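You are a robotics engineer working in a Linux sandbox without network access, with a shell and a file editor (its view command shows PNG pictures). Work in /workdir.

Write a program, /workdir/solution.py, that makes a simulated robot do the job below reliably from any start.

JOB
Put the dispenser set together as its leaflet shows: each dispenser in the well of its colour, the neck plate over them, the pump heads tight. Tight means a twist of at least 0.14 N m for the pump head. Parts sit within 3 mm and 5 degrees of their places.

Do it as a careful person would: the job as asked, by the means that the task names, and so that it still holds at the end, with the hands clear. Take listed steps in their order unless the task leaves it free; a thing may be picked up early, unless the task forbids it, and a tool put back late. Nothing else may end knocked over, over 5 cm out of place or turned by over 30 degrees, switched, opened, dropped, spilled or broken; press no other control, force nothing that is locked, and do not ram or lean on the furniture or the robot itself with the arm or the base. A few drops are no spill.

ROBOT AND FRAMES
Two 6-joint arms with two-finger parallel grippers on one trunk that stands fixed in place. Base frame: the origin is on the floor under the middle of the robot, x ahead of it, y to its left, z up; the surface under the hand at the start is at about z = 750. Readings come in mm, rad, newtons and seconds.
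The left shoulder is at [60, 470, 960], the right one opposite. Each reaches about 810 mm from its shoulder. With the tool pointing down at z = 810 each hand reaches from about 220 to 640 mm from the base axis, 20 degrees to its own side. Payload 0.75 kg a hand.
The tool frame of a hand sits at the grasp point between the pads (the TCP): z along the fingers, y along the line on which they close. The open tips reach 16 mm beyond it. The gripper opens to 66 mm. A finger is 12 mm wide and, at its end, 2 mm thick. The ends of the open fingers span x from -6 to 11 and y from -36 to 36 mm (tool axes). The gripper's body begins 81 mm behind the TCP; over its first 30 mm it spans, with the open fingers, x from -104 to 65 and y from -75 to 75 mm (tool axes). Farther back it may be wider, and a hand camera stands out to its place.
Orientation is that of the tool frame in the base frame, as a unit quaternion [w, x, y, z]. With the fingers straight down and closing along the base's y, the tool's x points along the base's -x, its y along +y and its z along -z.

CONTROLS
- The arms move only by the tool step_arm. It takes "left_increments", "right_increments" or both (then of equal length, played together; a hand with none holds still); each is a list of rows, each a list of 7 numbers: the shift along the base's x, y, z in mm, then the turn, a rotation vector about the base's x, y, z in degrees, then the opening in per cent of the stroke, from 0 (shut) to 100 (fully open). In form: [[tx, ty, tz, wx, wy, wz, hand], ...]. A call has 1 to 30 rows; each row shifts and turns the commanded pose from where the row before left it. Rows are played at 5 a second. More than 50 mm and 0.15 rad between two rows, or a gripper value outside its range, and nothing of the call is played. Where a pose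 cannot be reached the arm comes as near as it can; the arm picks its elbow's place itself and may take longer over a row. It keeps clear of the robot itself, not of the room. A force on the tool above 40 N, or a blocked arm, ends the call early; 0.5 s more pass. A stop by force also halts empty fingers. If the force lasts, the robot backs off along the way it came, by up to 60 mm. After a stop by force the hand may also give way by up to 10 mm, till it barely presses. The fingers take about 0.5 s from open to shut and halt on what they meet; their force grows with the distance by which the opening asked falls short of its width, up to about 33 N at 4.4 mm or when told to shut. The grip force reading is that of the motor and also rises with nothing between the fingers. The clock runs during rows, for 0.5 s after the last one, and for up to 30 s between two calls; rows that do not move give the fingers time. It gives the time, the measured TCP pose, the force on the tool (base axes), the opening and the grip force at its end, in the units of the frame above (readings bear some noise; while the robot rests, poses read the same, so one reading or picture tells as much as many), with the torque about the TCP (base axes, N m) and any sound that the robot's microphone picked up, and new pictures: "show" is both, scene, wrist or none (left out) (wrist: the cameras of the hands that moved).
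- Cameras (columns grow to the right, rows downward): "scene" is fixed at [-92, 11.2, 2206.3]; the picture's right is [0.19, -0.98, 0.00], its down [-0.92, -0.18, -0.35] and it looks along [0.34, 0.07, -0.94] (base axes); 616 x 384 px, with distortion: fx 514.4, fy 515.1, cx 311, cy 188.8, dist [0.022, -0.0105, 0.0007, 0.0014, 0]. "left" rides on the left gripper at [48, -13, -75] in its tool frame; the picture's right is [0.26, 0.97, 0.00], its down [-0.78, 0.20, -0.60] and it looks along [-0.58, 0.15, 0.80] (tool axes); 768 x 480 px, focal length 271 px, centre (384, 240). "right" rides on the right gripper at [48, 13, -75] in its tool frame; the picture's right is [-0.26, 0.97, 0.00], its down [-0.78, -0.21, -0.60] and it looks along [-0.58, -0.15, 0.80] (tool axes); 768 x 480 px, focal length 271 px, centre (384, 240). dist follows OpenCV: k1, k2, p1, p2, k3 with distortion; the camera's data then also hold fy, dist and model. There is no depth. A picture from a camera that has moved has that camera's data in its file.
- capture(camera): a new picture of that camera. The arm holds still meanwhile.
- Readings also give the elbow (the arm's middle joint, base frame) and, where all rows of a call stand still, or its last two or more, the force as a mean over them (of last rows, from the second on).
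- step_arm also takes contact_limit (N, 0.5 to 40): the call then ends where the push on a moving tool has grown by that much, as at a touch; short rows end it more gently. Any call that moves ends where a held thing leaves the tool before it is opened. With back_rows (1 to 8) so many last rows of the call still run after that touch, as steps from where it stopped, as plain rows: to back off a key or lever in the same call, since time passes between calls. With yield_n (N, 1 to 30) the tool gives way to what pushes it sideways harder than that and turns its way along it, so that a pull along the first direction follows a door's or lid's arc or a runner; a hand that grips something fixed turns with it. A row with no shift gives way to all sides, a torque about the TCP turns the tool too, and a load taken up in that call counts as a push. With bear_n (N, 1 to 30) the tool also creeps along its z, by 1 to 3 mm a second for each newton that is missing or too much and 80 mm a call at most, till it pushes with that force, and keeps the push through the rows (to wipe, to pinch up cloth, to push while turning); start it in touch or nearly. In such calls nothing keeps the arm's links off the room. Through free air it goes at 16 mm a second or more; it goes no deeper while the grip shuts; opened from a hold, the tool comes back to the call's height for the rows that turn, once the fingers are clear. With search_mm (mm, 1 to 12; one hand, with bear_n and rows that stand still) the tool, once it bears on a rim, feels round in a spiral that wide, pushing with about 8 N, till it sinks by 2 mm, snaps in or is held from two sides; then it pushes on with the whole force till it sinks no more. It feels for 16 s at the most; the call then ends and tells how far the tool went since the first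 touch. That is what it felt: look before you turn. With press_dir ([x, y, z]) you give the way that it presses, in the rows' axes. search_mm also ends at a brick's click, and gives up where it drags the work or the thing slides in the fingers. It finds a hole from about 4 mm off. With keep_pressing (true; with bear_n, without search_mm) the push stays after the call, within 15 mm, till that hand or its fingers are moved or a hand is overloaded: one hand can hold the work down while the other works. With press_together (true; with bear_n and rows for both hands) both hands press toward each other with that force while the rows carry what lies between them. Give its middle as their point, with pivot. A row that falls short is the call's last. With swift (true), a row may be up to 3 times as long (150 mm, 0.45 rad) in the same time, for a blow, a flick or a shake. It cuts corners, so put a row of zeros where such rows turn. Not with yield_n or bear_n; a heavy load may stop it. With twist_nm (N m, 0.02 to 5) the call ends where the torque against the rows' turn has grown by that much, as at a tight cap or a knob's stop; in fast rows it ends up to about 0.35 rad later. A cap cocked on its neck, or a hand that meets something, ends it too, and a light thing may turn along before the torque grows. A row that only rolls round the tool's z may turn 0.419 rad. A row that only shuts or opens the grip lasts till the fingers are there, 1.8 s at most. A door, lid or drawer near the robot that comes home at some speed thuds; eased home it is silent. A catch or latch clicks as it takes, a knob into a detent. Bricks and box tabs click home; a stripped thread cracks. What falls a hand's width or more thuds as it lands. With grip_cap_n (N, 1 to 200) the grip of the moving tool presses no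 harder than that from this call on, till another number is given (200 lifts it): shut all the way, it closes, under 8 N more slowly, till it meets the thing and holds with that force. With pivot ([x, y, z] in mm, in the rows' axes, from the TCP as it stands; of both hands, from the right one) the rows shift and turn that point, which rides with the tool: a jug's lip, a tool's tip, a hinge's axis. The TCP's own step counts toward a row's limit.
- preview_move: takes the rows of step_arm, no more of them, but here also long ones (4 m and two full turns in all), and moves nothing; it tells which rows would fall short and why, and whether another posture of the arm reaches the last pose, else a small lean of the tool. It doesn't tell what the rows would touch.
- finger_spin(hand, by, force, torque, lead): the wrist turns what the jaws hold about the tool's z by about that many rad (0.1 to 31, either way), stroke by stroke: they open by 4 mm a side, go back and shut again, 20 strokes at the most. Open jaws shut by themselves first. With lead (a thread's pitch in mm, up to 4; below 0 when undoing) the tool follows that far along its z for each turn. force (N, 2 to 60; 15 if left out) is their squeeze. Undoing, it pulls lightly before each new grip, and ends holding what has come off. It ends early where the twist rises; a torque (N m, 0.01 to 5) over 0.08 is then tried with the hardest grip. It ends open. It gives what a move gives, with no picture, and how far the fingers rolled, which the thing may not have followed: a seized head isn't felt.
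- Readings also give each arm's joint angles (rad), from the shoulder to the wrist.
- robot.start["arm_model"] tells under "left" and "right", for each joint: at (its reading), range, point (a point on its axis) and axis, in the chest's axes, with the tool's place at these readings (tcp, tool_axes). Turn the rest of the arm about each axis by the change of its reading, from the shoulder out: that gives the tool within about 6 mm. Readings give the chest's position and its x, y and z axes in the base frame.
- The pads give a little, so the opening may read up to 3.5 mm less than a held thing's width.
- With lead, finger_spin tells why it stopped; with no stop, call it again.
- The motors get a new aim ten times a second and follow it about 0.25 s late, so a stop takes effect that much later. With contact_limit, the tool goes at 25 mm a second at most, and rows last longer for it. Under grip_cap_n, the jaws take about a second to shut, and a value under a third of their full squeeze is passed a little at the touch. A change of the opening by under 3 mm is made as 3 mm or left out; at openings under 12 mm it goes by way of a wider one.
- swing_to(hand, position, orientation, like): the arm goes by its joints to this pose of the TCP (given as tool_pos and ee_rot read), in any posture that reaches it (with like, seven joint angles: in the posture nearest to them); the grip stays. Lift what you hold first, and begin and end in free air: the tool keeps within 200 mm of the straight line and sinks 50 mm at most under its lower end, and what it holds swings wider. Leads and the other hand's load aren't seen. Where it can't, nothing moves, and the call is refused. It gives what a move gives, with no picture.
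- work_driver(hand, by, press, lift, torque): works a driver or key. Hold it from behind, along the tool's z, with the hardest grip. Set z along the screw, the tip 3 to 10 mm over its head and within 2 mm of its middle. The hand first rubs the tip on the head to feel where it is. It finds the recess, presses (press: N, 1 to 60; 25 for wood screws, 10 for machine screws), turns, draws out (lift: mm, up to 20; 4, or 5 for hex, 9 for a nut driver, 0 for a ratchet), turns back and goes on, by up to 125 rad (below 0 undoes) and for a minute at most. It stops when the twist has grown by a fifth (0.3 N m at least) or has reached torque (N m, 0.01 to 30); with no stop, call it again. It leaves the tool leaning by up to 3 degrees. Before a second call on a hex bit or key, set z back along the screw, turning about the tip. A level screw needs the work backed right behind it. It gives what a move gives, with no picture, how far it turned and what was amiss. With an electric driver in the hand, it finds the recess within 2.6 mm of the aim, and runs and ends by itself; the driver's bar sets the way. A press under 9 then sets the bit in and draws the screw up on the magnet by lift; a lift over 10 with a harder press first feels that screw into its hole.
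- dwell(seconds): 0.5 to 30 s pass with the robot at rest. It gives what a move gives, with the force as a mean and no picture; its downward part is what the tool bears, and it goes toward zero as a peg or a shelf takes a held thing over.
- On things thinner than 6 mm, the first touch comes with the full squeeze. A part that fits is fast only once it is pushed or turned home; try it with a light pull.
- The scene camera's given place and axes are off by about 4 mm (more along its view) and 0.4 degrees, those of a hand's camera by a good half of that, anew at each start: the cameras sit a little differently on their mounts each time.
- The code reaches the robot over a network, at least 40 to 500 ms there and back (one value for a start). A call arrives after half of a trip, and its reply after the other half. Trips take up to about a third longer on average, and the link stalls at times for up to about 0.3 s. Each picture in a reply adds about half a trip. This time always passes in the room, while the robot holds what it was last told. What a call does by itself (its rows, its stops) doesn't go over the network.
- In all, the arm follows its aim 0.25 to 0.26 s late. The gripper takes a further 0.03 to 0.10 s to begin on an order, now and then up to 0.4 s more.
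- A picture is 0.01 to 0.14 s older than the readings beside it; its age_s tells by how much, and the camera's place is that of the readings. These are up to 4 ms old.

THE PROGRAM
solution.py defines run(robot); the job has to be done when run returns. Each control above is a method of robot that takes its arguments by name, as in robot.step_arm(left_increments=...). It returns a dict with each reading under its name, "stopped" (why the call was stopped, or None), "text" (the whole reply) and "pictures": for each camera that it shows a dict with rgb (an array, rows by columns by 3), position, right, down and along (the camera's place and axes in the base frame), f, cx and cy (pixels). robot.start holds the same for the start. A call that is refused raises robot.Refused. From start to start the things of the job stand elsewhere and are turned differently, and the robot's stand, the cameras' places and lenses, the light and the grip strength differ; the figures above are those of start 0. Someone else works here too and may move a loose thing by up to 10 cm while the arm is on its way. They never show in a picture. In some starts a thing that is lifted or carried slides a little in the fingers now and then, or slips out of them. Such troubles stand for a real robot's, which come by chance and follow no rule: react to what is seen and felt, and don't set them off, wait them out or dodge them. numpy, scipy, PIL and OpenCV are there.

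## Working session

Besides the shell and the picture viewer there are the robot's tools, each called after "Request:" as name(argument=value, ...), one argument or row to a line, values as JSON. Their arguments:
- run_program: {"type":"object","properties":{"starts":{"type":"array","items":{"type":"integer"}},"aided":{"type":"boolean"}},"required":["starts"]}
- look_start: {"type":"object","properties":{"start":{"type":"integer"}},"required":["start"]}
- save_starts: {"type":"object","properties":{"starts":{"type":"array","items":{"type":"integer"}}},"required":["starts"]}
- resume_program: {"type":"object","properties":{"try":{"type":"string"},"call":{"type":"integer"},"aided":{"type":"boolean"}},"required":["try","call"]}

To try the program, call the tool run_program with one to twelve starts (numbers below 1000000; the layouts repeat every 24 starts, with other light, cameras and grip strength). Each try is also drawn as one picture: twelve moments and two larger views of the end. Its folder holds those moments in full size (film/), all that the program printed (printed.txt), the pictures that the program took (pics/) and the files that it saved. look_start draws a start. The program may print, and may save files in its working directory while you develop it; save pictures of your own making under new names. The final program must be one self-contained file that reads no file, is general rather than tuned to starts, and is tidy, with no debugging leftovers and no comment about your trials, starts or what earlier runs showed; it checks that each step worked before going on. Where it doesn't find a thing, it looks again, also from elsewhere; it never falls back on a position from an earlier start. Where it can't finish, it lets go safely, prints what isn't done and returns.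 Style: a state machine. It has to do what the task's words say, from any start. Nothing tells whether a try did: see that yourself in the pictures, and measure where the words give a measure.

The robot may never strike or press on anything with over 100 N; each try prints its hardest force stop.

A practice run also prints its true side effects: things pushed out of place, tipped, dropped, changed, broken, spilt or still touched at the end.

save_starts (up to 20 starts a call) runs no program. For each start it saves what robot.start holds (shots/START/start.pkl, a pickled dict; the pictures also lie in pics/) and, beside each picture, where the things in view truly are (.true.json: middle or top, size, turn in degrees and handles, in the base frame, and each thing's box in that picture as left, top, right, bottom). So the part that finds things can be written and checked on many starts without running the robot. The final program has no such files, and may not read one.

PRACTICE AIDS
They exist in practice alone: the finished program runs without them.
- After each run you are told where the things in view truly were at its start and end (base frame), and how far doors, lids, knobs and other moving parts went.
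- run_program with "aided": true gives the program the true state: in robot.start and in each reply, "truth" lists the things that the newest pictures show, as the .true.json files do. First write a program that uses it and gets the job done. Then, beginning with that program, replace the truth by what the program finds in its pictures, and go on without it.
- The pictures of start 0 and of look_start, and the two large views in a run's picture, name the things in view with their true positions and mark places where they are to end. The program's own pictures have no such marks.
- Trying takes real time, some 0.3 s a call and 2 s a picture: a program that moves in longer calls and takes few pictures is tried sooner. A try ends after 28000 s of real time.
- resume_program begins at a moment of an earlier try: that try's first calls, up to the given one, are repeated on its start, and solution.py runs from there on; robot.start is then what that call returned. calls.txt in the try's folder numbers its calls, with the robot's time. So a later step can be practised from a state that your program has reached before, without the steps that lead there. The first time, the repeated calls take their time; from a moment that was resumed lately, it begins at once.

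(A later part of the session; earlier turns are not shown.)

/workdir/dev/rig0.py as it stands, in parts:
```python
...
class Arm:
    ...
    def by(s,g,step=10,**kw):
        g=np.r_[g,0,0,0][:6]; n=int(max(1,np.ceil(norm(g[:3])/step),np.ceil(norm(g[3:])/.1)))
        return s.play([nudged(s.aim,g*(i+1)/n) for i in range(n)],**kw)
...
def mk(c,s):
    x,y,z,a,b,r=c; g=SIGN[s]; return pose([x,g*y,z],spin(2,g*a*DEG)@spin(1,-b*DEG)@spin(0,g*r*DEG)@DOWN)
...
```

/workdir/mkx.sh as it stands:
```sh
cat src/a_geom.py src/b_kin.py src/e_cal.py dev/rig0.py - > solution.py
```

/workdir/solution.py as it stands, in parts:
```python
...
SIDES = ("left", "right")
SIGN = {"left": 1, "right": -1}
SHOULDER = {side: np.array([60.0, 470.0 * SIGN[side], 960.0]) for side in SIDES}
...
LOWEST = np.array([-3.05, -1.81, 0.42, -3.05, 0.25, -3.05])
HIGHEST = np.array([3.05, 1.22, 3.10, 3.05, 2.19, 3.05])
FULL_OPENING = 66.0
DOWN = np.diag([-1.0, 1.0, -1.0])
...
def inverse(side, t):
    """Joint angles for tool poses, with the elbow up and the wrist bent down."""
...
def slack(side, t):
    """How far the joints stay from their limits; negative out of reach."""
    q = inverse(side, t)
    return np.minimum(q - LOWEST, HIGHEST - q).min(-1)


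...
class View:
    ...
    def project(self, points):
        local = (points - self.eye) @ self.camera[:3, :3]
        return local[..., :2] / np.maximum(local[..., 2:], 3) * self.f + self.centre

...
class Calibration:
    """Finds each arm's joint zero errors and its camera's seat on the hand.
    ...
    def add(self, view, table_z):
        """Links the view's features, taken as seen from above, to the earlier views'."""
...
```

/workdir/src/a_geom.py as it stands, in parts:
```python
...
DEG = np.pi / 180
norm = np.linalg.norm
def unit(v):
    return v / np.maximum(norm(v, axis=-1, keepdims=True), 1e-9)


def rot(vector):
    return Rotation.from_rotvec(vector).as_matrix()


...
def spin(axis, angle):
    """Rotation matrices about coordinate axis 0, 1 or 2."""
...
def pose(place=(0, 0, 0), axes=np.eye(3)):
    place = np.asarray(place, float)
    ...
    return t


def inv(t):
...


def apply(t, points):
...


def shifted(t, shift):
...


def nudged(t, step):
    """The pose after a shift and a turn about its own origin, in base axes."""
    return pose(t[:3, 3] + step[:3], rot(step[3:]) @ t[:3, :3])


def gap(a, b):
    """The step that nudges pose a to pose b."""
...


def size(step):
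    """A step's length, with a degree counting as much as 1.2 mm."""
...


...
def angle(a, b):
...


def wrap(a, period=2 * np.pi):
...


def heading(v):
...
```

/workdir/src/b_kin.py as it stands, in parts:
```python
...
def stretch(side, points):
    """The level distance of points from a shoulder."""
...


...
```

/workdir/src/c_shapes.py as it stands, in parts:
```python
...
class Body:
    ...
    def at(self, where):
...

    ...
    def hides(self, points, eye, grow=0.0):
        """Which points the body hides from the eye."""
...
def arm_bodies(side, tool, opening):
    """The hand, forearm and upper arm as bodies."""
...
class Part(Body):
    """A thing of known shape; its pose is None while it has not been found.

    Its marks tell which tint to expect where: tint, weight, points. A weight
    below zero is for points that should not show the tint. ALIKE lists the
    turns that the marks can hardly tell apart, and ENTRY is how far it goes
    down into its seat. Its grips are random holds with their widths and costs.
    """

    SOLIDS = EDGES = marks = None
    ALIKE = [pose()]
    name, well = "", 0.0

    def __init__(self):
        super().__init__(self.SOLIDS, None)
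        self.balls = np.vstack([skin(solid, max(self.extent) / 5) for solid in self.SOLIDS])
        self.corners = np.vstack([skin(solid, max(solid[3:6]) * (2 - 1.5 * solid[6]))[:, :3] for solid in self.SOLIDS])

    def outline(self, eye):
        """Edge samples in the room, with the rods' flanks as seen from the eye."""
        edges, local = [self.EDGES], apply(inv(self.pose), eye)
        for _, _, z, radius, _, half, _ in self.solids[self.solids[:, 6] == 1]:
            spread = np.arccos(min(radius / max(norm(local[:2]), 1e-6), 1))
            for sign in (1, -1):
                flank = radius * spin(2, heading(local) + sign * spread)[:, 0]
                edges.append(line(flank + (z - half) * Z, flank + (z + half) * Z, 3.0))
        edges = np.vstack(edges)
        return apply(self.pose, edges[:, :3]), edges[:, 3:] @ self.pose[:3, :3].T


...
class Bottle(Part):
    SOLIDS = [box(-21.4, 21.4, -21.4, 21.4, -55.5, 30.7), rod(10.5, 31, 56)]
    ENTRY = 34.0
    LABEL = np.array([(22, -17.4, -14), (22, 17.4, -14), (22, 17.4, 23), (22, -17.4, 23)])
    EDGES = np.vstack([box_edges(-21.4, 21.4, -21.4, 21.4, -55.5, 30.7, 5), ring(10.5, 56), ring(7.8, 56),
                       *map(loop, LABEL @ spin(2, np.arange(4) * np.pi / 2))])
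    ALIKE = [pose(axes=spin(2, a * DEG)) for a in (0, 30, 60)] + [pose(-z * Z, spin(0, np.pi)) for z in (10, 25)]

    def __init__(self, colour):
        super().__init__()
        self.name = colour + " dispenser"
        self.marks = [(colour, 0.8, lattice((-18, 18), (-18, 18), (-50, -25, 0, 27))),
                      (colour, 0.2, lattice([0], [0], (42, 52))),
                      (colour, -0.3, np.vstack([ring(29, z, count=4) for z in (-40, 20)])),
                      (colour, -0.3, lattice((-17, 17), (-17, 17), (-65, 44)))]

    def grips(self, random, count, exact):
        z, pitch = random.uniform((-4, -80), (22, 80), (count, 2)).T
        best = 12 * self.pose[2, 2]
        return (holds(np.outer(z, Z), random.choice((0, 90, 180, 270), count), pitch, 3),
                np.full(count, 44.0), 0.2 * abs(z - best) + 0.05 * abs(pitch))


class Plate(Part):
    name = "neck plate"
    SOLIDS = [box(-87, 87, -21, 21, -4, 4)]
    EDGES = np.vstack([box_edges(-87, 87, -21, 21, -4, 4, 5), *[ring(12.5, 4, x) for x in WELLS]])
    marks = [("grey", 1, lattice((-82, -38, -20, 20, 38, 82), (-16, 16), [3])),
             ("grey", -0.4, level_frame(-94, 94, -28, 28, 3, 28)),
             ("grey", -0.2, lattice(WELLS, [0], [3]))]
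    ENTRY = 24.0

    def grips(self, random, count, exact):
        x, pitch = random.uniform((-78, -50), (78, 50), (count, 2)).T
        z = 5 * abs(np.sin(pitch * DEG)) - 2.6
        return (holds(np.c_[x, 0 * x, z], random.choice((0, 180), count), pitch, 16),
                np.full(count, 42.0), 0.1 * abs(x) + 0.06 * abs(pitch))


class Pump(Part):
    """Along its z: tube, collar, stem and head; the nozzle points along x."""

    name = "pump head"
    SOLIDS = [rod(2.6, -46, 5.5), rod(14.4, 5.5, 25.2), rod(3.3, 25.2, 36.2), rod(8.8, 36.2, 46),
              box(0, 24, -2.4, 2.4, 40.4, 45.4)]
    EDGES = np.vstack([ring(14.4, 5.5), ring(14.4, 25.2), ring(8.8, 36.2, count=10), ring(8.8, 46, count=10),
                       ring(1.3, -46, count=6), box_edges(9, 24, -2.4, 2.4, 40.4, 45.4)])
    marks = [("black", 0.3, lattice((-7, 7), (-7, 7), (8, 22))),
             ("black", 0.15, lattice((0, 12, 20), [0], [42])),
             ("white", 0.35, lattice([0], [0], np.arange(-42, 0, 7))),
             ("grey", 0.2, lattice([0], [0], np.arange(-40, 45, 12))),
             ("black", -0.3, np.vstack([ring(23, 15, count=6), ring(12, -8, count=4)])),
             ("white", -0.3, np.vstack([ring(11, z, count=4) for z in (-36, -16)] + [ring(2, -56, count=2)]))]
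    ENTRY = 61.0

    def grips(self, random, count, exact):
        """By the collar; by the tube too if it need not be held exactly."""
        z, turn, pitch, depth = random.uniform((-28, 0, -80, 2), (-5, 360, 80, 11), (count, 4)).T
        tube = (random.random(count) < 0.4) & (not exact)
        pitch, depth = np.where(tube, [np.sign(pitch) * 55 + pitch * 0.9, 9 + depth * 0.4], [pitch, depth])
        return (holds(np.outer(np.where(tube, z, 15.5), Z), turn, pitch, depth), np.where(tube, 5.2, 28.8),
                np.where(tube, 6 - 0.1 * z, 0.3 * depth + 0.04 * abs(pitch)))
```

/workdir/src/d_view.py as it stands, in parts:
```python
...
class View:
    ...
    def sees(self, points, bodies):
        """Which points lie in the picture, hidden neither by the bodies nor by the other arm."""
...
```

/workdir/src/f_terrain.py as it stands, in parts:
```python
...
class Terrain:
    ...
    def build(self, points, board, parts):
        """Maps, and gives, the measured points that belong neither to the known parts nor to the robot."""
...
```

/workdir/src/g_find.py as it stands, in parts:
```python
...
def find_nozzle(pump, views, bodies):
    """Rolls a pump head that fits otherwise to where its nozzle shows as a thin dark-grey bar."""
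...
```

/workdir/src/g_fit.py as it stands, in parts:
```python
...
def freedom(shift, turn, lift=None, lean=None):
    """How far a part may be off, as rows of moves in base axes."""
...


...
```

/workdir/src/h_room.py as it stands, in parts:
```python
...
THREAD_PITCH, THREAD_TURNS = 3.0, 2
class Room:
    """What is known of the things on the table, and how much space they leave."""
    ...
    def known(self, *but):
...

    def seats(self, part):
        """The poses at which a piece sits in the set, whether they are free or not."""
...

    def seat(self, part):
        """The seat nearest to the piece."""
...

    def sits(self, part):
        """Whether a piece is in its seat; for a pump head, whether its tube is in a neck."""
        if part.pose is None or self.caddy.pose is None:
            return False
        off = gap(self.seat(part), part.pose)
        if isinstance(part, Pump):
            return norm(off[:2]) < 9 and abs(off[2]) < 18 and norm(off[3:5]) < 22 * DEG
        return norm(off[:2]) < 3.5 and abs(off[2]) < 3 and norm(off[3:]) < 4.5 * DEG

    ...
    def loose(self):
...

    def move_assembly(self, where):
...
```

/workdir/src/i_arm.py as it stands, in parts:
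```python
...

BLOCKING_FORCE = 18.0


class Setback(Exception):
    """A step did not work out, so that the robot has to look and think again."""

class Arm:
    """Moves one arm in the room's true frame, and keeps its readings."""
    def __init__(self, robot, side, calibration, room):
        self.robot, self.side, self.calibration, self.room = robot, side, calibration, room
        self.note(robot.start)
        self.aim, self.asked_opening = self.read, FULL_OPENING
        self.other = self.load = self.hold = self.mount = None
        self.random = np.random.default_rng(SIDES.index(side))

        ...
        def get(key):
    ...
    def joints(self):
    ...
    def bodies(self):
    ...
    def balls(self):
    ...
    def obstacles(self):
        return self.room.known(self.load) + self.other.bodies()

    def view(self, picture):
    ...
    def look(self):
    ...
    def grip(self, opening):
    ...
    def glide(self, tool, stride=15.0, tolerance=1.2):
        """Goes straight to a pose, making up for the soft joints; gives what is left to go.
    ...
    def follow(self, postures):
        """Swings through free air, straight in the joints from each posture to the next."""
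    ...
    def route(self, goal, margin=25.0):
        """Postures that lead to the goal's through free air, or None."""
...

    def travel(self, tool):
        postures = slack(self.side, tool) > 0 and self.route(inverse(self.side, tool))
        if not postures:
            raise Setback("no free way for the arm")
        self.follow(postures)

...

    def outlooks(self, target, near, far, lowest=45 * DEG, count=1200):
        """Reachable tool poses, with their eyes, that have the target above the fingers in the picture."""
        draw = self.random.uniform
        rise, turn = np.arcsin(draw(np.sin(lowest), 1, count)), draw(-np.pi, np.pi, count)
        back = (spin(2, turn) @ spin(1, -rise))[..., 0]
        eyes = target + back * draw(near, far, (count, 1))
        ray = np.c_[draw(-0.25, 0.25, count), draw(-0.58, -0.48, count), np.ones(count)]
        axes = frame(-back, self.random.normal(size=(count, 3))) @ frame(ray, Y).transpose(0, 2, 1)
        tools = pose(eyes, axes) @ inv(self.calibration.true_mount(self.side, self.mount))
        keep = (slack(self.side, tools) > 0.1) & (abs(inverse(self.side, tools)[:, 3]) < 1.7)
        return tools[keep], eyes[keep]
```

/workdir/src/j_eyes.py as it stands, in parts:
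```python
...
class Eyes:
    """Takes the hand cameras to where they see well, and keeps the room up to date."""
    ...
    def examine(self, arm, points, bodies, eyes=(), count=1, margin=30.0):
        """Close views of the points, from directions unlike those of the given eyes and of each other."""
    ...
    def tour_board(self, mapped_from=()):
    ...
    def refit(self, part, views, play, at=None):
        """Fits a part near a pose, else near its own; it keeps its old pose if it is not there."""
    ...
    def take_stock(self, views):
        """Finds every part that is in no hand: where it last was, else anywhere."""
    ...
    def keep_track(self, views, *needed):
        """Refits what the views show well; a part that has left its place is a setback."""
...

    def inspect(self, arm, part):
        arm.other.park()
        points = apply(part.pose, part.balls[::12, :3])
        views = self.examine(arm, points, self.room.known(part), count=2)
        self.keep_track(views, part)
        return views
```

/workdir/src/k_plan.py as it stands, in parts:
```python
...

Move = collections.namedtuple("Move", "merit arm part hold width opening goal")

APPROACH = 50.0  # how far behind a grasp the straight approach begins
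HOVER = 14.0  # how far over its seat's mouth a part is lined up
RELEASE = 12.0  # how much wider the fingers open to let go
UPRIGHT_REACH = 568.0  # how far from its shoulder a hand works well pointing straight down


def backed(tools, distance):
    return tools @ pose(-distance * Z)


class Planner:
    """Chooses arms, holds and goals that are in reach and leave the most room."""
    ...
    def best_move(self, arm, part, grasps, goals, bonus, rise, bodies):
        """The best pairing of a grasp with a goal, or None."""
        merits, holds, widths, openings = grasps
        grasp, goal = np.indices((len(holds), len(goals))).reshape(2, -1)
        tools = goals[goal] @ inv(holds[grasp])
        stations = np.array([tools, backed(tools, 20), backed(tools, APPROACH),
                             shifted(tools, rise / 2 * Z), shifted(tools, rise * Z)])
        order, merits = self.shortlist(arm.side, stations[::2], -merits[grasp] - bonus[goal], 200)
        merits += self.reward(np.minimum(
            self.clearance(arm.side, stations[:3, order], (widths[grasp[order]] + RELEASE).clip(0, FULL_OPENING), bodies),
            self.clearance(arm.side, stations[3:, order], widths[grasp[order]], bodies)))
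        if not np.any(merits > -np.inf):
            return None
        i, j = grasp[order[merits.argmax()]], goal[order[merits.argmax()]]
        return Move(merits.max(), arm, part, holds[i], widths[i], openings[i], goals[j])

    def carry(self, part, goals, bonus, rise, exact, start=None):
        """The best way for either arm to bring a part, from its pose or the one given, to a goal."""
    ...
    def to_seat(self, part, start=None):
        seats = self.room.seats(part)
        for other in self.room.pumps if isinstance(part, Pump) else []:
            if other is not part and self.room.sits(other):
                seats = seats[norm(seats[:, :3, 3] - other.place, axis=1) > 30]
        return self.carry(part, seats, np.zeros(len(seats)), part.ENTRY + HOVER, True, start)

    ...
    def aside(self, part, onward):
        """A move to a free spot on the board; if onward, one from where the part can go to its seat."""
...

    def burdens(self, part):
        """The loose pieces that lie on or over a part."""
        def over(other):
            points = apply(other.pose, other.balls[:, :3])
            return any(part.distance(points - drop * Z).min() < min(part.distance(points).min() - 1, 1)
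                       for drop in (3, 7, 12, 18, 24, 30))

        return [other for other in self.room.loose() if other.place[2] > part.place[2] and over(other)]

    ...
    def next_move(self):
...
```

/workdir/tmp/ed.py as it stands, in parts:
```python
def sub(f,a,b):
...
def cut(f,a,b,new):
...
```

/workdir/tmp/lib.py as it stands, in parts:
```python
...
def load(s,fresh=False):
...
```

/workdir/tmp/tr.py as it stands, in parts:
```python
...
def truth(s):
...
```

```bash
cd /workdir; cat > tmp/e.py <<'E'
exec(open('tmp/ed.py').read())
cut('src/i_arm.py','    def travel(self','    def outlooks','''    def roomy(self, tool):
        """The lowest pose over the given one from which the arm can swing freely."""
        inward = unit((SHOULDER[self.side] - tool[:3, 3]) * [1, 1, 0])
        tools = shifted(tool, np.array([rise * (Z + lean * inward) for rise in range(0, 140, 15) for lean in (0, 0.25)]))
        space = self.room.space(tools, self.balls(), self.obstacles())
        return tools[np.argmax(np.where(slack(self.side, tools) > 0.03, np.minimum(space, 25), -np.inf))]

    def withdraw(self):
        above = self.roomy(self.tool)
        if size(gap(self.tool, above)) > 1:
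            self.glide(above, stride=25, tolerance=6)

    def travel(self, tool):
        self.withdraw()
        above = self.roomy(tool)
        postures = slack(self.side, above) > 0 and self.route(inverse(self.side, above))
        if not postures:
            raise Setback("no free way for the arm")
        self.follow(postures)
        if size(gap(above, tool)) > 1:
            self.glide(above, tolerance=3)
            self.glide(tool, stride=20, tolerance=3)

    def park(self):
        rest = pose([270, 400 * SIGN[self.side], 1080], DOWN)
        if norm(gap(self.tool, rest)[:3]) > 60:
            self.travel(rest)

    def take(self, part, width):
        """Shuts the fingers on a part, which slides to the middle between them."""
        self.grip(0)
        if not width - 4.5 < self.opening < width + 3:
            raise Setback(f"the fingers did not close on the {part.name}")
        self.load, self.hold = part, inv(self.tool) @ part.pose
        self.hold[1, 3] = 0

    def let_go(self):
        """Opens the fingers a little, backs away along them and opens them wide."""
        if self.asked_opening == 0:
            self.grip(self.opening + RELEASE)
        self.load = None
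        ways = [backed(self.tool, APPROACH), shifted(self.tool, 30 * Z), self.tool]
        self.glide(max(ways, key=lambda tool: slack(self.side, tool) > 0), tolerance=6)
        self.withdraw()
        self.grip(FULL_OPENING)
        self.claims = []

    def roll(self, turn):
        """Turns clockwise about the tool's axis, sinking with the thread; gives the twist against it."""
        turns = np.linspace(0, turn, int(abs(turn) / 0.13) + 2)[1:]
        if not self.play(self.aim @ pose(np.outer(turns * THREAD_PITCH / (2 * np.pi), Z), spin(2, turns))):
            raise Setback("the hand was stopped while turning")
        return -self.torque @ self.read[:3, 2]

''')
sub('src/i_arm.py','''        self.random = np''','''        self.claims = []
        self.random = np''')
sub('src/i_arm.py','''        return self.room.known(self.load) + self.other.bodies()
''','''        """The parts, and the other arm both where it is and where it is about to go."""
        claimed = [body for tool in self.other.claims for body in arm_bodies(self.other.side, tool, FULL_OPENING)]
        return self.room.known(self.load) + self.other.bodies() + claimed
''')
sub('src/i_arm.py','''BLOCKING_FORCE = 18.0

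''','''BLOCKING_FORCE = 18.0
APPROACH = 50.0  # how far behind a grasp the straight approach begins
RELEASE = 12.0  # how much wider the fingers open to let go

''')
sub('src/k_plan.py','''APPROACH = 50.0  # how far behind a grasp the straight approach begins
''','')
sub('src/k_plan.py','''RELEASE = 12.0  # how much wider the fingers open to let go
''','')
sub('src/k_plan.py','''def backed(tools, distance):
    return tools @ pose(-distance * Z)


''','')
sub('src/a_geom.py','def nudged','''def backed(t, distance):
    return t @ pose(-distance * Z)


def nudged''')
sub('src/h_room.py','''        """Whether a piece is in its seat; for a pump head, whether its tube is in a neck."""
''','''        """Whether a piece is in its seat; for a pump head, whether it is straight on a thread."""
''')
sub('src/h_room.py','''            return norm(off[:2]) < 9 and abs(off[2]) < 18 and norm(off[3:5]) < 22 * DEG''','''            return norm(off[:2]) < 3.5 and -9 < off[2] < 3.5 and norm(off[3:5]) < 6 * DEG''')
sub('src/k_plan.py','''            if other is not part and self.room.sits(other):''','''            if other is not part:''')
sub('src/k_plan.py','''        return self.carry(part, seats, np.zeros(len(seats)), part.ENTRY + HOVER, True, start)''','''        nearby = 10.0 * (norm(seats[:, :3, 3] - part.place, axis=1) < 30)
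        return self.carry(part, seats, nearby, part.ENTRY + HOVER, True, start)''')
sub('src/j_eyes.py','''    def inspect(self''','''    def confirm(self, part, view):
        """A part that the view should show has to be there."""
        others = self.room.known(part)
        if view.sees(apply(part.pose, part.balls[::5, :3]), others).mean() > 0.4:
            if fit(part.at(part.pose), [view], others, freedom(2, 2, 1, 1)) < 0.8 * FAIR:
                raise Setback(f"the {part.name} has been moved")

    def measure_hold(self, arm, views):
        """Finds how the load lies in the fingers, between which it may have slid and swung."""
        part, tool = arm.load, arm.tool
        pad, (x, y, z) = apply(tool, [3.5, 0, 8]), tool[:3, :3].T
        others, fits = self.room.known(part), []
        for swing in (0, 12, -12, 25, -25, 40, -40) if arm.opening > 2 else ():
            twin = part.at(pose(pad, rot(swing * DEG * y)) @ pose(-pad) @ part.pose)
            play = np.vstack([np.c_[[3 * x, 3 * z], np.zeros((2, 3))], freedom(1, 1),
                              5 * DEG * np.r_[np.cross(y, twin.place - pad), y]])
            fits.append((fit(twin, views, others, play), twin))
            if fits[-1][0] > 0.65:
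                break
        quality, twin = max(fits, key=lambda item: item[0], default=(0, None))
        if quality < 0.8 * FAIR:
            raise Setback(f"the {part.name} is not in the fingers as it should be")
        part.pose, arm.hold = twin.pose, inv(tool) @ twin.pose

    def inspect(self''')
E
python3 tmp/e.py
cat > src/l_job.py <<'E'
# ------------------------------------------------------- the state machine

State = enum.Enum("State", "SURVEY CHOOSE PICK PLACE SLIDE SCREW CHECK RECOVER LOOK_AGAIN GIVE_UP END")

TIGHT_TWIST = 0.2  # N m over the twist of turning freely
MOST_SETBACKS, MOST_STATES = 14, 160


class Job:
    """Each state is a method that does one step, checks it and names the next state."""

    def __init__(self, robot):
        self.robot, self.room, calibration = robot, Room(), Calibration()
        self.arms = [Arm(robot, side, calibration, self.room) for side in SIDES]
        self.arms[0].other, self.arms[1].other = self.arms[::-1]
        self.eyes = Eyes(self.arms, self.room, calibration)
        self.planner = Planner(self.arms, self.room)
        self.move, self.tight, self.setbacks = None, set(), 0

    def run(self, state=State.SURVEY):
        for count in itertools.count():
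            if state is State.END:
                return
            if count > MOST_STATES or self.setbacks > MOST_SETBACKS:
                state = State.GIVE_UP
            try:
                state = getattr(self, state.name.lower())()
            except (Setback, self.robot.Refused) as trouble:
                print(f"{state.name}: {trouble}")
                self.setbacks += 1
                state = State.END if state is State.GIVE_UP else State.RECOVER

    def survey(self):
        self.eyes.take_stock(self.eyes.survey([arm.look() for arm in self.arms]))
        return State.CHOOSE

    def choose(self):
        if any(self.room.sits(pump) and pump not in self.tight for pump in self.room.pumps):
            return State.SCREW
        if not self.room.loose():
            return State.CHECK
        self.move = self.planner.next_move()
        return State.PICK

    def pick(self):
        _, arm, part, hold, width, opening, _ = self.move
        planned = part.pose
        views = self.eyes.inspect(arm, part)
        if norm(part.place - planned[:3, 3]) > 4:
            return State.CHOOSE
        before = backed(part.pose @ inv(hold), APPROACH)
        arm.asked_opening = opening
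        arm.travel(before)
        arm.glide(before, tolerance=2.5)
        view = arm.look()
        self.eyes.confirm(part, view)
        self.eyes.keep_track(views + [view], part)
        if arm.glide(part.pose @ inv(hold)) > 5:
            raise Setback(f"the hand did not get to the {part.name}")
        arm.take(part, width)
        return State.SLIDE if part is self.room.caddy else State.PLACE

    def place(self):
        room, eyes, arm, part = self.room, self.eyes, self.move.arm, self.move.part
        seating = room.sits(part.at(self.move.goal))
        arm.glide(shifted(arm.tool, 40 * Z), tolerance=6)
        arm.withdraw()
        eyes.measure_hold(arm, [arm.look()])
        move = self.planner.with_load(self.move, seating)
        seating = room.sits(part.at(move.goal))
        anchor = room.caddy if seating else room.board
        goal = inv(anchor.pose) @ move.goal

        def tool(rise):
            return shifted(anchor.pose @ goal, rise * Z) @ inv(arm.hold)

        rises = part.STOPS if seating else [20]
        arm.travel(tool(rises[0] + 6))
        arm.glide(tool(rises[0] + 6), tolerance=2.5)
        arm.claims = [tool(0), backed(tool(0), APPROACH)]
        own = arm.look()
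        sights = apply(shifted(move.goal, rises[0] * Z), part.balls[::12, :3])
        watched = eyes.examine(arm.other, sights, room.known(part), [own.eye], margin=45)
        views = [own, *watched]
        for rise in rises:
            for attempt in range(3):
                eyes.measure_hold(arm, views)
                eyes.keep_track(views)
                if attempt and size(gap(arm.tool, tool(rise))) < 1.5:
                    break
                if arm.glide(tool(rise), tolerance=0.9) > 6:
                    raise Setback(f"the {part.name} met something over its place")
                views = [arm.look(), *[arm.other.look() for _ in watched]]
        if arm.glide(tool(1.5), stride=10, tolerance=1.8) > 9:
            raise Setback(f"the {part.name} did not go down into its place")
        arm.let_go()
        views = [arm.look(), arm.other.look()]
        if not eyes.refit(part, views, freedom(4, 4), anchor.pose @ goal):
            return State.LOOK_AGAIN
        eyes.keep_track(views)
        return State.CHOOSE

    def slide(self):
        arm, caddy = self.move.arm, self.room.caddy
        arm.load = None
        left = arm.glide(shifted(self.move.goal, Z) @ inv(arm.hold), stride=10, tolerance=3)
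        self.room.move_assembly(shifted(arm.tool @ arm.hold, -Z))
        arm.let_go()
        self.eyes.inspect(arm, caddy)
        if left > 8:
            raise Setback("the set did not slide all the way")
        return State.CHOOSE

    def screw(self):
        room = self.room
        pump = next(pump for pump in room.pumps if room.sits(pump) and pump not in self.tight)
        arm = min(self.arms, key=lambda arm: stretch(arm.side, pump.place))
        find_nozzle(pump, self.eyes.inspect(arm, pump), room.known(pump))
        if not room.sits(pump):
            return State.CHOOSE
        twists = []
        for _ in range(7):
            tool = self.planner.screwing_grasp(arm, pump)
            arm.asked_opening = 42.0
            arm.travel(backed(tool, 45))
            arm.glide(backed(tool, 45), tolerance=2)
            self.eyes.confirm(pump, arm.look())
            if arm.glide(tool, tolerance=0.9) > 4:
                raise Setback("the hand did not get to the pump head's collar")
            arm.take(pump, 28.8)
            while pump not in self.tight and arm.joints[5] < HIGHEST[5] - 0.25:
                twists.append(arm.roll(min(0.36, HIGHEST[5] - 0.12 - arm.joints[5])))
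                if twists[-1] - np.clip(np.median(twists[:8]), 0, 0.1) > TIGHT_TWIST:
                    self.tight.add(pump)
            arm.roll(-0.05)
            arm.let_go()
            if pump in self.tight:
                return State.CHOOSE
        raise Setback("the pump head did not get tight")

    def check(self):
        for arm in self.arms:
            self.eyes.keep_track(self.eyes.inspect(arm, self.room.plate), self.room.caddy)
        if self.undone():
            self.tight -= set(self.room.loose())
            raise Setback("; ".join(self.undone()))
        for arm in self.arms:
            arm.park()
        print("The dispenser set is put together.")
        return State.END

    def recover(self):
        for arm in self.arms:
            if arm.load and arm.opening > 2 and arm.load is self.move.part and not self.room.sits(arm.load):
                arm.other.park()
                return State.PLACE
            if arm.asked_opening < FULL_OPENING:
                arm.let_go()
        return State.SURVEY if self.eyes.cloud is None else State.LOOK_AGAIN

    def look_again(self):
        self.room.unsure = True
        for arm in self.arms:
            arm.withdraw()
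        self.eyes.take_stock(self.eyes.tour_board())
        return State.CHOOSE

    def undone(self):
        return ([f"a {part.name} is not in its place" for part in self.room.pieces if not self.room.sits(part)]
                + ["a pump head is not tight" for pump in self.room.pumps if pump not in self.tight])

    def give_up(self):
        print("Not done: " + "; ".join(self.undone()))
        return State.END


def run(robot):
    Job(robot).run()
E
cat > tmp/e.py <<'E'
exec(open('tmp/ed.py').read())
sub('src/c_shapes.py','ENTRY = 34.0','STOPS = (44.0,)')
sub('src/c_shapes.py','ENTRY = 24.0','STOPS = (34.0,)')
sub('src/c_shapes.py','ENTRY = 61.0','STOPS = (70.0, 17.0)')
sub('src/c_shapes.py','''and ENTRY is how far it goes
    down into its seat. Its''','''and STOPS the heights over
    its seat at which it is lined up. Its''')
sub('src/k_plan.py','part.ENTRY + HOVER','part.STOPS[0] + 6')
sub('src/k_plan.py',"HOVER = 14.0  # how far over its seat's mouth a part is lined up\n",'')
sub('src/k_plan.py','''    def burdens(self''','''    def with_load(self, move, seating):
        """The move again, or else another, for the part as it now lies in the fingers."""
        for self.margin in (3.0, 0.5):
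            again = (self.to_seat(move.part) if seating
                     else self.carry(move.part, move.goal[None], np.zeros(1), 30, False))
            if again:
                return again
        return self.aside(move.part, False) or move._replace(goal=move.origin)

    @staticmethod
    def screwing_grasp(arm, pump):
        """The upright tool pose round a collar, clear of the nozzle, that leaves the longest stroke."""
        turns = heading(pump.pose[:3, 0]) + np.add.outer((0, 180), (-20, -10, 0, 10, 20)).ravel() * DEG
        tools = pose(apply(pump.pose, 16 * Z) + 9 * Z, spin(2, turns) @ DOWN)
        rolls = inverse(arm.side, tools)[:, 5]
        return tools[np.argmin(np.where(rolls > LOWEST[5] + 0.12, rolls, np.inf))]

    def burdens(self''')
sub('src/k_plan.py','"merit arm part hold width opening goal"','"merit arm part hold width opening origin goal"')
sub('src/k_plan.py','openings[i], goals[j])','openings[i], part.pose, goals[j])')
sub('src/l_job.py','''opening, _ = self.move
        planned = part.pose
''','''opening, planned, _ = self.move
''')
E
python3 tmp/e.py
cat > dev/wrap.py <<'E'


# ======== DEV wrapper: logs, snapshots
import pickle, time, traceback, os, sys
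np.set_printoptions(precision=1, suppress=True, linewidth=220)
class D: f=None; calls=0; truth={}; job=None; views=[]; servo=[]; n=0; off=np.zeros(3); t0=time.time(); sim=0; crops=[]
def log(*a):
    D.f = D.f or open('log.txt','w'); D.f.write(' '.join(map(str,a))+'\n'); D.f.flush()
print = lambda *a: log('PRINT',*a)
NAME={'work board':'work board','caddy':'dispenser caddy','teal dispenser':'shampoo dispenser','orange dispenser':'shower gel dispenser','purple dispenser':'body lotion dispenser','neck plate':'neck plate','pump head':'pump head'}
def terr(p):
    c=apply(p.pose,[4.5,0,0] if p.name=='pump head' else [0,0,27] if p.name=='work board' else [0,0,0])-D.off
    L=D.truth.get(NAME[p.name])
    if not L: return ''
    t=min(L,key=lambda t:norm(c-t['centre'])); return f"err{c-t['centre']} tilt {angle(p.pose[:3,2],Z)/DEG:.1f}/{t['tilt']} z{t['centre'][2]}"
class Bot:
    def __init__(s,r): s.r=r; s.start=r.start; s.Refused=r.Refused
    def __getstate__(s): return {}
    def seen(s,r):
        D.calls+=1; D.sim=r.get('time_s',D.sim); by={}
        for t in r.get('truth') or []: by.setdefault(t['name'],[]).append(t)
        D.truth.update(by)
        if r.get('stopped') or 'out of reach' in r['text'] or 'short' in r['text']: log('  STOP',D.calls,r.get('stopped'),r['text'][:260].replace('\n',' | '))
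        for k in r:
            if 'sound' in k or 'heard' in k: log('  SOUND',D.calls,k,r[k])
        return r
    def step_arm(s,**k): return s.seen(s.r.step_arm(**k))
    def capture(s,**k): return s.seen(s.r.capture(**k))
def hook(cls,name,after=None,before=None):
    f=getattr(cls,name)
    def g(self,*a,**k):
        c=before(self,*a,**k) if before else None
        r=f(self,*a,**k)
        if after: after(self,r,c,*a,**k)
        return r
    setattr(cls,name,g)
def crop(v,p,txt):
    im=(255*(v.rgb[...,::-1]/255.)**.6).astype('u1'); c=v.project(p.place); k=float(np.clip(norm(v.eye-p.place)*100/(norm(p.extent)*v.f),.5,3))
    im=cv2.warpAffine(im,np.float32([[k,0,130-k*c[0]],[0,k,110-k*c[1]]]),(260,220))
    P,_=p.outline(v.eye); P=P[v.sees(P,D.job.room.known(*[q for q in D.job.room.parts if q.name==p.name]))&~p.hides(P,v.eye,-.2)]
    for u in (v.project(P)-c)*k+[130,110]: cv2.circle(im,tuple(np.round(u).clip(-999,999).astype(int).tolist()),0,(0,255,0),-1)
    cv2.putText(im,txt,(2,12),0,.4,(0,0,255)); return im
def flush():
    for i in range(0,len(D.crops),30):
        L=D.crops[i:i+30]; L=L+[L[0]*0]*(-len(L)%6); cv2.imwrite(f'fits{i//30}.jpg',np.vstack([np.hstack(L[j:j+6]) for j in range(0,len(L),6)]))
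    pickle.dump(D.servo,open('servo.pkl','wb'))
def enter(name):
    def b(job):
        log(f'== {name} call {D.calls} sim {D.sim} real {time.time()-D.t0:.0f} cpu {time.process_time():.0f}')
        if name!='survey':
            cal=job.eyes.calibration; keep=cal.views,cal.features,cal.links,job.room.terrain.field; cal.views,cal.features,cal.links,job.room.terrain.field=[],[],[],None
            pickle.dump((name,job,D.off,D.calls),open(f'snap{D.calls}.pkl','wb')); cal.views,cal.features,cal.links,job.room.terrain.field=keep
    return b
for st in State:
    if st.name!='END': hook(Job,st.name.lower(),before=enter(st.name.lower()))
_fit=fit
def fit(part,views,*a,**k):
    p0=part.pose; q=_fit(part,views,*a,**k); who=sys._getframe(1).f_code.co_name
    if who!='search':
        g=gap(p0,part.pose); main=who!='refit' or (D.job.move and D.job.move.part.name==part.name and norm(D.job.move.part.place-part.place)<30)
        if main or q<.58 or size(g)>2.5: log(f'   fit {who} {part.name} n{len(views)} q{q:.2f} d{g[:3]}{g[3:]/DEG}',terr(part))
        if main or q<.55: D.crops+=[crop(v,part,f'{D.calls} {who} {q:.2f}') for v in views[:2]]
    return q
def lm(m):
    if not m: return 'None'
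    a,b=m.origin@inv(m.hold),m.goal@inv(m.hold)
    return f'{m.arm.side} {m.part.name} merit {m.merit:.0f} w{m.width:.0f}/{m.opening:.0f} from {m.origin[:3,3]} tilt {angle(a[:3,2],-Z)/DEG:.0f} to {m.goal[:3,3]} tilt {angle(b[:3,2],-Z)/DEG:.0f} at {inv(m.hold)[:3,3]}'
hook(Planner,'next_move',lambda s,r,c: log('  plan',s.margin,lm(r)))
hook(Planner,'with_load',lambda s,r,c,*a: log('  replan',s.margin,lm(r)))
hook(Arm,'glide',lambda s,r,c,t,**k: log(f'   glide {s.side[0]} {c[2]:.0f}mm to {t[:3,3]} calls {D.calls-c[0]} left {r:.1f} dF {s.force-c[1]} o{s.opening:.1f} #{D.calls}'),lambda s,t,**k:(D.calls,s.force,size(gap(s.tool,t))))
hook(Arm,'play',lambda s,r,c,*a,**k: D.servo.append((D.calls,s.side,s.aim,s.read,s.force,s.torque,s.opening,s.load and s.load.name,sys._getframe(2).f_code.co_name)))
hook(Arm,'roll',lambda s,r,c,t: (D.f.write(f' {r:.2f}'+('\n' if t<0 else ''))))
def stock(s,r,c,views):
    if 'dispenser caddy' in D.truth and not D.off.any(): D.off=s.room.caddy.place-D.truth['dispenser caddy'][0]['centre']
    log('  stock doubt',round(s.calibration.doubt,2),'off',D.off,getattr(s,'label_merit',0))
    for p in s.room.known(): log('   ',p.name,p.place,terr(p))
def dump(s,views):
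    if os.path.exists('/workdir/tmp/DUMP'):
        V=[copy.copy(v) for v in views]
        for v in V: v.rgb=cv2.imencode('.png',v.rgb)[1]; v.clear=cv2.imencode('.png',v.clear)[1]
        pickle.dump((V,s.cloud,[p.pose for p in s.room.parts]),open(f'stock{D.calls}.pkl','wb'))
hook(Eyes,'take_stock',stock,dump)
_v=Arm.view
def _view(s,p):
    v=_v(s,p); v.call=D.calls; return v
Arm.view=_view
import types
_m=types.ModuleType('sol'); sys.modules['sol']=_m
for _k,_c in list(globals().items()):
    if isinstance(_c,type) and _c.__module__==Job.__module__ and _c is not Job: _c.__module__='sol'; setattr(_m,_k,_c)
Job.__module__=Move.__module__='sol'; _m.Job=Job; _m.Move=Move
def restore(path,bot=None):
    name,job,D.off,D.calls=pickle.load(open(path,'rb')); job.robot=bot
    for a in job.arms: a.robot=bot
    job.room.terrain.build(job.eyes.cloud,job.room.board,[]); D.job=job
    return name,job
def run(robot):
    bot=Bot(robot)
    try:
        if robot.start['time_s']>1:
            name,job=restore(open('/workdir/tmp/RESUME').read().strip(),bot); job.run(State[name.upper()])
        else:
            D.job=Job(bot); D.job.run()
    except Exception: log(traceback.format_exc())
    log(f'== END call {D.calls} sim {D.sim} real {time.time()-D.t0:.0f} cpu {time.process_time():.0f}'); flush()
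E
sed -i '/self.reply = reply  # DEV/d' src/i_arm.py
cat > mk.sh <<'E'
#!/bin/sh
# dev build; "./mk.sh final" gives the plain program
cd /workdir
if [ "$1" = final ]; then cat src/*.py | grep -v '# DEV' > solution.py; else cat src/*.py dev/wrap.py "$@" > solution.py; fi
python3 -m py_compile solution.py
E
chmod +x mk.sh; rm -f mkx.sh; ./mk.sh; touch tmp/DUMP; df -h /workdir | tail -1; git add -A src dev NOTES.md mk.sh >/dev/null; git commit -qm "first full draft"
```

```text
/dev/vda        252G  2.7G   79G   4% /bash: git: command not found
bash: git: command not found
```

Request:
run_program(
  starts=[29],
  aided=true,
)

```text
start 29: the program ran to its end; ended at 1891 s after 1038 calls; force stops 0; side effects: none; picture: runs/023_start29/film.png
truly, at the start (base frame, mm): dispenser caddy middle [387.0, -34.0, 779.0], turned -103.0 degrees; shampoo dispenser middle [307.0, 115.0, 814.0], turned 89.0 degrees; shower gel dispenser middle [435.0, 108.0, 814.0], turned -132.0 degrees; body lotion dispenser middle [413.0, 207.0, 814.0], turned 162.0 degrees; neck plate middle [242.0, 18.0, 762.0], turned -90.0 degrees; pump head middle [285.0, -96.0, 770.0], turned -3.0 degrees; pump head middle [283.0, 14.0, 769.0], turned -5.0 degrees; pump head middle [436.0, -260.0, 767.0], turned 40.0 degrees; work board middle [352.0, 0.0, 785.0], turned -90.0 degrees; white box middle [612.0, -150.0, 825.0], turned -93.0 degrees; blue towel middle [337.0, -412.0, 771.0], its own corners [[343.0, -367.0, 753.0], [411.0, -479.0, 753.0], [342.0, -530.0, 758.0], [234.0, -327.0, 754.0]], 29% lying open
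truly, at the end (base frame, mm): dispenser caddy middle [387.0, -34.0, 779.0], turned -102.0 degrees; shampoo dispenser middle [400.0, 22.0, 822.0], turned -12.0 degrees; shower gel dispenser middle [387.0, -34.0, 822.0], turned 78.0 degrees; body lotion dispenser middle [375.0, -91.0, 822.0], turned -12.0 degrees; neck plate middle [387.0, -34.0, 858.0], turned -103.0 degrees; pump head middle [401.0, 26.0, 871.0], turned 134.0 degrees; pump head middle [398.0, 163.0, 775.0], turned 4.0 degrees; work board middle [352.0, 0.0, 785.0], turned -90.0 degrees; blue towel middle [337.0, -412.0, 771.0], its own corners [[343.0, -367.0, 753.0], [411.0, -479.0, 753.0], [342.0, -530.0, 758.0], [234.0, -327.0, 754.0]], 29% lying open; white box middle [612.0, -150.0, 825.0], turned -93.0 degrees; yellow t-shirt middle [323.0, 574.0, 784.0], its own corners (two of the hem, then the upper outer ends) [[227.0, 542.0, 753.0], [319.0, 539.0, 751.0], [392.0, 502.0, 754.0], [289.0, 669.0, 751.0]], the middle of its top edge [418.0, 614.0, 761.0], 23% lying open; dispenser set leaflet middle [535.0, 485.0, 883.0], turned -90.0 degrees
```

```bash
cd /workdir; mkdir -p bak; cp -r src bak/src1; wc runs/023_start29/log.txt; grep -e '^==' -e PRINT -e plan -e STOP -e SOUND -e Error runs/023_start29/log.txt | grep -v '== choose' | cut -c1-190 | head -70; sed -n 1,60p runs/023_start29/log.txt
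```

```text
  365  5910 33170 runs/023_start29/log.txt
== survey call 0 sim 0 real 0 cpu 0
  plan 3.0 left purple dispenser merit 48 w44/64 from [414.5 206.7 814.3] tilt 26 to [376.  -90.8 822.7] tilt 26 at [ 0.   4.5 15.9]
== pick call 116 sim 316.2 real 269 cpu 49
== place call 130 sim 375.7 real 301 cpu 50
  replan 3.0 left purple dispenser merit 22 w44/44 from [413.1 207.5 852.8] tilt 27 to [376.  -90.8 822.7] tilt 27 at [-0.1  4.9 14.7]
  plan 3.0 left orange dispenser merit 52 w44/64 from [436.8 107.8 814.2] tilt 12 to [388.7 -34.2 822.5] tilt 12 at [ 2.8 -0.  17.4]
== pick call 202 sim 465.9 real 400 cpu 54
== place call 230 sim 511.8 real 429 cpu 55
  replan 3.0 left orange dispenser merit 22 w44/44 from [437.2 108.5 849.6] tilt 12 to [388.7 -34.2 822.5] tilt 12 at [ 4.   0.2 17.2]
PRINT PLACE: the orange dispenser did not go down into its place
== recover call 261 sim 551.9 real 477 cpu 55
== place call 261 sim 551.9 real 477 cpu 55
  replan 3.0 left orange dispenser merit 22 w44/44 from [375.2 -29.6 957.9] tilt 14 to [388.7 -34.2 822.5] tilt 24 at [ 2.1 -0.5 15.3]
PRINT PLACE: the orange dispenser did not go down into its place
== recover call 296 sim 595.7 real 529 cpu 57
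== place call 297 sim 601.3 real 542 cpu 57
  replan 3.0 left orange dispenser merit 22 w44/44 from [383.7 -30.1 937.7] tilt 26 to [388.7 -34.2 822.5] tilt 25 at [ 1.8 -0.1 15. ]
  plan 3.0 left teal dispenser merit 52 w44/64 from [308.6 114.6 814.4] tilt 2 to [401.4  22.4 822.4] tilt 2 at [-3.4  0.  14.9]
== pick call 367 sim 677.3 real 625 cpu 64
== place call 390 sim 722.9 real 656 cpu 65
  replan 3.0 left teal dispenser merit 22 w44/44 from [309.4 113.2 853. ] tilt 2 to [401.4  22.4 822.4] tilt 2 at [-3.  -0.  13.1]
  plan 3.0 left pump head merit 65 w5/25 from [281.4  14.1 772.6] tilt 18 to [396.5 163.  773.2] tilt 15 at [ -7.2  11.2 -24. ]
== pick call 465 sim 814.6 real 750 cpu 70
== place call 484 sim 868.1 real 782 cpu 72
  replan 3.0 left pump head merit 22 w4/4 from [280.8  12.4 824.3] tilt 19 to [396.5 163.  773.2] tilt 17 at [ -7.1  10.7 -23.8]
  plan 3.0 right neck plate merit 38 w42/56 from [244.4  17.5 761.3] tilt 1 to [388.5 -34.1 858.5] tilt 0 at [ 4.4 -0.  13.4]
== pick call 533 sim 927.0 real 847 cpu 76
== place call 556 sim 977.3 real 881 cpu 77
  replan 3.0 right neck plate merit 14 w41/41 from [243.7  17.5 813.7] tilt 2 to [388.5 -34.1 858.5] tilt 1 at [ 1.8 -0.2 13.7]
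  plan 3.0 right pump head merit 30 w29/38 from [283.  -95.8 774.1] tilt 22 to [388.4 -34.  863.5] tilt 70 at [-0.9  1.9 20. ]
== pick call 609 sim 1042.6 real 950 cpu 80
== place call 632 sim 1090.5 real 992 cpu 81
  replan 3.0 right pump head merit 14 w28/28 from [283.  -94.1 841.4] tilt 21 to [401.1  22.6 863.4] tilt 70 at [-1.2  2.2 18.8]
  STOP 700 None time_s: 1164.3 | left_tool_pos: [463.2, 93.2, 1032.6] | left_ee_rot: [-0.209, -0.524, 0.82, -0.096] | left_contact_force: [2.7, -1.8, 2.3] | left_mean force: [2.9, -1.73, 2.5
== look_again call 708 sim 1172.3 real 1115 cpu 83
  plan 3.0 left pump head merit 54 w29/49 from [401.1  24.1 871.3] tilt 15 to [399.1  22.5 863.9] tilt 7 at [-2.5 -0.4 25.4]
== pick call 753 sim 1328.9 real 1235 cpu 92
== place call 779 sim 1378.6 real 1274 cpu 94
  replan 3.0 left pump head merit 18 w28/28 from [403.7  20.8 954.4] tilt 14 to [399.1  22.5 863.9] tilt 8 at [-2.  0. 27.]
  plan 3.0 left pump head merit 54 w29/49 from [401.   21.9 869.8] tilt 10 to [399.1  22.5 863.9] tilt 4 at [ 3.8  1.  24.1]
== pick call 858 sim 1471.3 real 1402 cpu 101
== place call 882 sim 1531.0 real 1446 cpu 103
  replan 3.0 left pump head merit 18 w28/28 from [402.5  20.  951.5] tilt 9 to [399.1  22.5 863.9] tilt 3 at [ 3.5  0.8 23.1]
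== look_again call 954 sim 1613.4 real 1566 cpu 105
PRINT LOOK_AGAIN: a pump head was not found
== recover call 995 sim 1752.5 real 1657 cpu 111
== look_again call 995 sim 1752.5 real 1657 cpu 111
TypeError: 'NoneType' object is not subscriptable
== END call 1038 sim 1890.7 real 1754 cpu 115
== survey call 0 sim 0 real 0 cpu 0
   glide r 90mm to [ 331.7 -119.2 1071.5] calls 4 left 0.6 dF [-0.4 -2.3 -2.7] o66.0 #6
  stock doubt 0.41 off [ 2.  -0.4  0.5] (np.float64(0.928306164415465), (0, 1, 2))
    work board [353.6  -0.6 757.3] err[-0.5 -0.  -1.2] tilt 0.2/0 z785.0
    caddy [389.  -34.4 779.5] err[0. 0. 0.] tilt 0.5/0 z779.0
    teal dispenser [308.6 114.6 814.4] err[-0.4  0.1 -0.1] tilt 0.1/0 z814.0
    orange dispenser [436.8 107.8 814.2] err[-0.3  0.2 -0.4] tilt 0.1/0 z814.0
    purple dispenser [414.5 206.7 814.3] err[-0.6  0.2 -0.2] tilt 0.1/0 z814.0
    neck plate [244.4  17.5 761.3] err[ 0.4 -0.  -1.3] tilt 0.6/0 z762.0
    pump head [ 438.6 -265.4  769.3] err[ 0.3 -0.5  2. ] tilt 101.2/99 z767.0
    pump head [281.6  14.8 771.9] err[ 0.   0.4 -0.4] tilt 85.6/85 z769.0
    pump head [283.2 -95.9 773.3] err[-0.   0.4  0.5] tilt 90.0/90 z770.0
== choose call 116 sim 316.2 real 268 cpu 48
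  plan 3.0 left purple dispenser merit 48 w44/64 from [414.5 206.7 814.3] tilt 26 to [376.  -90.8 822.7] tilt 26 at [ 0.   4.5 15.9]
== pick call 116 sim 316.2 real 269 cpu 49
   fit refit purple dispenser n1 q0.69 d[-0.7  0.3  0.3][-0.   0.2  0.4] err[-1.3  0.4  0.1] tilt 0.1/0 z814.0
   glide l 4mm to [406.  181.5 890.4] calls 1 left 2.8 dF [ 6.2 -6.1  2.2] o66.0 #122
   glide l 17mm to [406.  181.5 875.4] calls 1 left 1.9 dF [-1.4  1.4  0.1] o66.0 #123
   glide l 2mm to [406.  181.5 875.4] calls 1 left 0.7 dF [ 0.8 -1.   0.3] o66.0 #124
   fit confirm purple dispenser n1 q0.79 d[ 0.3 -0.9  0.9][-0.2  0.1 -0.6] err[-1.  -0.4  1. ] tilt 0.3/0 z814.0
   fit refit purple dispenser n2 q0.63 d[ 0.1 -0.3 -0.9][0.3 0.2 0.4] err[-1.1  0.1 -0.8] tilt 0.4/0 z814.0
   glide l 50mm to [412.7 202.3 829.6] calls 4 left 0.9 dF [-0.4 -0.5  0.6] o66.0 #129
== place call 130 sim 375.7 real 301 cpu 50
   glide l 40mm to [412.4 201.7 869.2] calls 3 left 2.1 dF [ -0.6   1.8 -11.5] o43.7 #133
   fit measure_hold purple dispenser n1 q0.82 d[-0.1 -0.4  0.7][-0.4 -0.4 -0.8] err[-0.9 -0.1  0.2] tilt 0.3/0 z852.0
  replan 3.0 left purple dispenser merit 22 w44/44 from [413.1 207.5 852.8] tilt 27 to [376.  -90.8 822.7] tilt 27 at [-0.1  4.9 14.7]
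   glide l 3mm to [376.9 -86.  902.5] calls 7 left 1.3 dF [ 12.6 -18.3   0. ] o43.7 #145
   glide l 15mm to [376.9 -86.  887.5] calls 1 left 2.0 dF [-0.1  1.1 -0.5] o43.7 #146
   glide l 2mm to [376.9 -86.  887.5] calls 4 left 1.0 dF [-6.5 10.2  0.9] o43.7 #150
   fit measure_hold purple dispenser n2 q0.69 d[-0.8 -0.2  0.5][ 0.4  0.6 -0.5] err[-0.7  0.5  0.9] tilt 0.3/1 z872.0
   glide l 7mm to [377.5 -85.6 881. ] calls 9 left 1.6 dF [ 3.4 -5.4  0.7] o43.7 #162
   fit measure_hold purple dispenser n2 q0.67 d[ 0.7 -0.2 -0.1][-0.5 -0.7  0.2] err[-1.  -0.1  0.5] tilt 1.4/1 z867.0
   glide l 2mm to [377.  -85.6 881.1] calls 9 left 5.1 dF [ 0.7 -1.5 -1.4] o43.7 #173
   fit measure_hold purple dispenser n2 q0.66 d[-0.   0.  -0.5][-0.  -0.1  0. ] err[-0.4  0.4  0.6] tilt 0.4/0 z860.0
   glide l 6mm to [377.  -85.6 881.7] calls 9 left 4.0 dF [-3.4  5.5  0.1] o43.7 #184
   glide l 46mm to [377.  -85.6 839.2] calls 6 left 8.4 dF [ 1.4 -3.6  2.3] o43.7 #192
   glide l 50mm to [377.8 -62.8 885.9] calls 4 left 1.0 dF [-1.7  1.2 -2.6] o55.7 #197
   glide l 30mm to [377.  -63.2 916.3] calls 2 left 0.7 dF [-2.7  3.7 -1.1] o55.7 #199
   fit refit purple dispenser n2 q0.74 d[0.5 0.5 0.1][ 0.5 -0.2  0.1] err[0.4 0.2 0.3] tilt 0.6/0 z822.0
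   fit refit purple dispenser n2 q0.74 d[ 0. -0. -0.][-0.  0. -0.] err[0.4 0.1 0.3] tilt 0.6/0 z822.0
== choose call 202 sim 465.9 real 397 cpu 51
  plan 3.0 left orange dispenser merit 52 w44/64 from [436.8 107.8 814.2] tilt 12 to [388.7 -34.2 822.5] tilt 12 at [ 2.8 -0.  17.4]
== pick call 202 sim 465.9 real 400 cpu 54
   fit refit orange dispenser n2 q0.72 d[-0.7  0.2  0.5][ 0.1  0.1 -0.2] err[-1.   0.4  0.1] tilt 0.1/0 z814.0
   glide l 5mm to [431.3 102.4 911. ] calls 7 left 2.8 dF [ 1.8 -2.5 -4.3] o65.7 #218
   glide l 28mm to [431.3 102.4 881. ] calls 4 left 2.5 dF [-4.1  5.9  2.1] o65.7 #222
   glide l 3mm to [431.3 102.4 881. ] calls 1 left 1.2 dF [-1.3  0.1 -0.3] o65.7 #223
   fit confirm orange dispenser n1 q0.83 d[ 0.5 -0.5  0.6][-0.  -0.3 -0.1] err[-0.4 -0.2  0.7] tilt 0.3/0 z814.0
   fit refit orange dispenser n3 q0.70 d[ 0.4 -0.   0.1][-0.  -0.3  0.5] err[-0.6  0.3  0.1] tilt 0.3/0 z814.0
   glide l 49mm to [438.2 110.  832.1] calls 5 left 0.9 dF [ 5.6 -7.4  2.5] o65.7 #229
== place call 230 sim 511.8 real 429 cpu 55
   glide l 40mm to [438.4 110.9 872. ] calls 3 left 5.3 dF [  0.6   0.  -10.7] o43.7 #233
   fit measure_hold orange dispenser n1 q0.80 d[-0.  -0.4  0.1][-0.4 -0.5 -0.3] err[-0.9 -0.   0.1] tilt 0.6/0 z849.0
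  replan 3.0 left orange dispenser merit 22 w44/44 from [437.2 108.5 849.6] tilt 12 to [388.7 -34.2 822.5] tilt 12 at [ 4.   0.2 17.2]
   glide l 4mm to [379.8 -25.4 949.8] calls 4 left 2.2 dF [  8.  -12.3  -1.3] o43.7 #240
   glide l 60mm to [387.9 -38.1 889.8] calls 5 left 2.5 dF [-4.4  6.   3.6] o43.7 #245
   glide l 3mm to [387.9 -38.1 889.8] calls 1 left 2.0 dF [-2.5  4.7 -1.3] o43.7 #246
   fit measure_hold orange dispenser n1 q0.78 d[ 0.6 -0.1 -0.4][ 0.2 -0.2 -0.4] err[-0.4  0.6 -0.3] tilt 0.3/1 z870.0
   glide l 4mm to [387.4 -37.9 884.2] calls 7 left 0.8 dF [ 15.  -21.3   0.7] o43.7 #254
   fit measure_hold orange dispenser n1 q0.78 d[-0.4  0.5  0.1][-0.  -0.   0.1] err[-0.8  0.4 -0.2] tilt 0.7/1 z867.0
```

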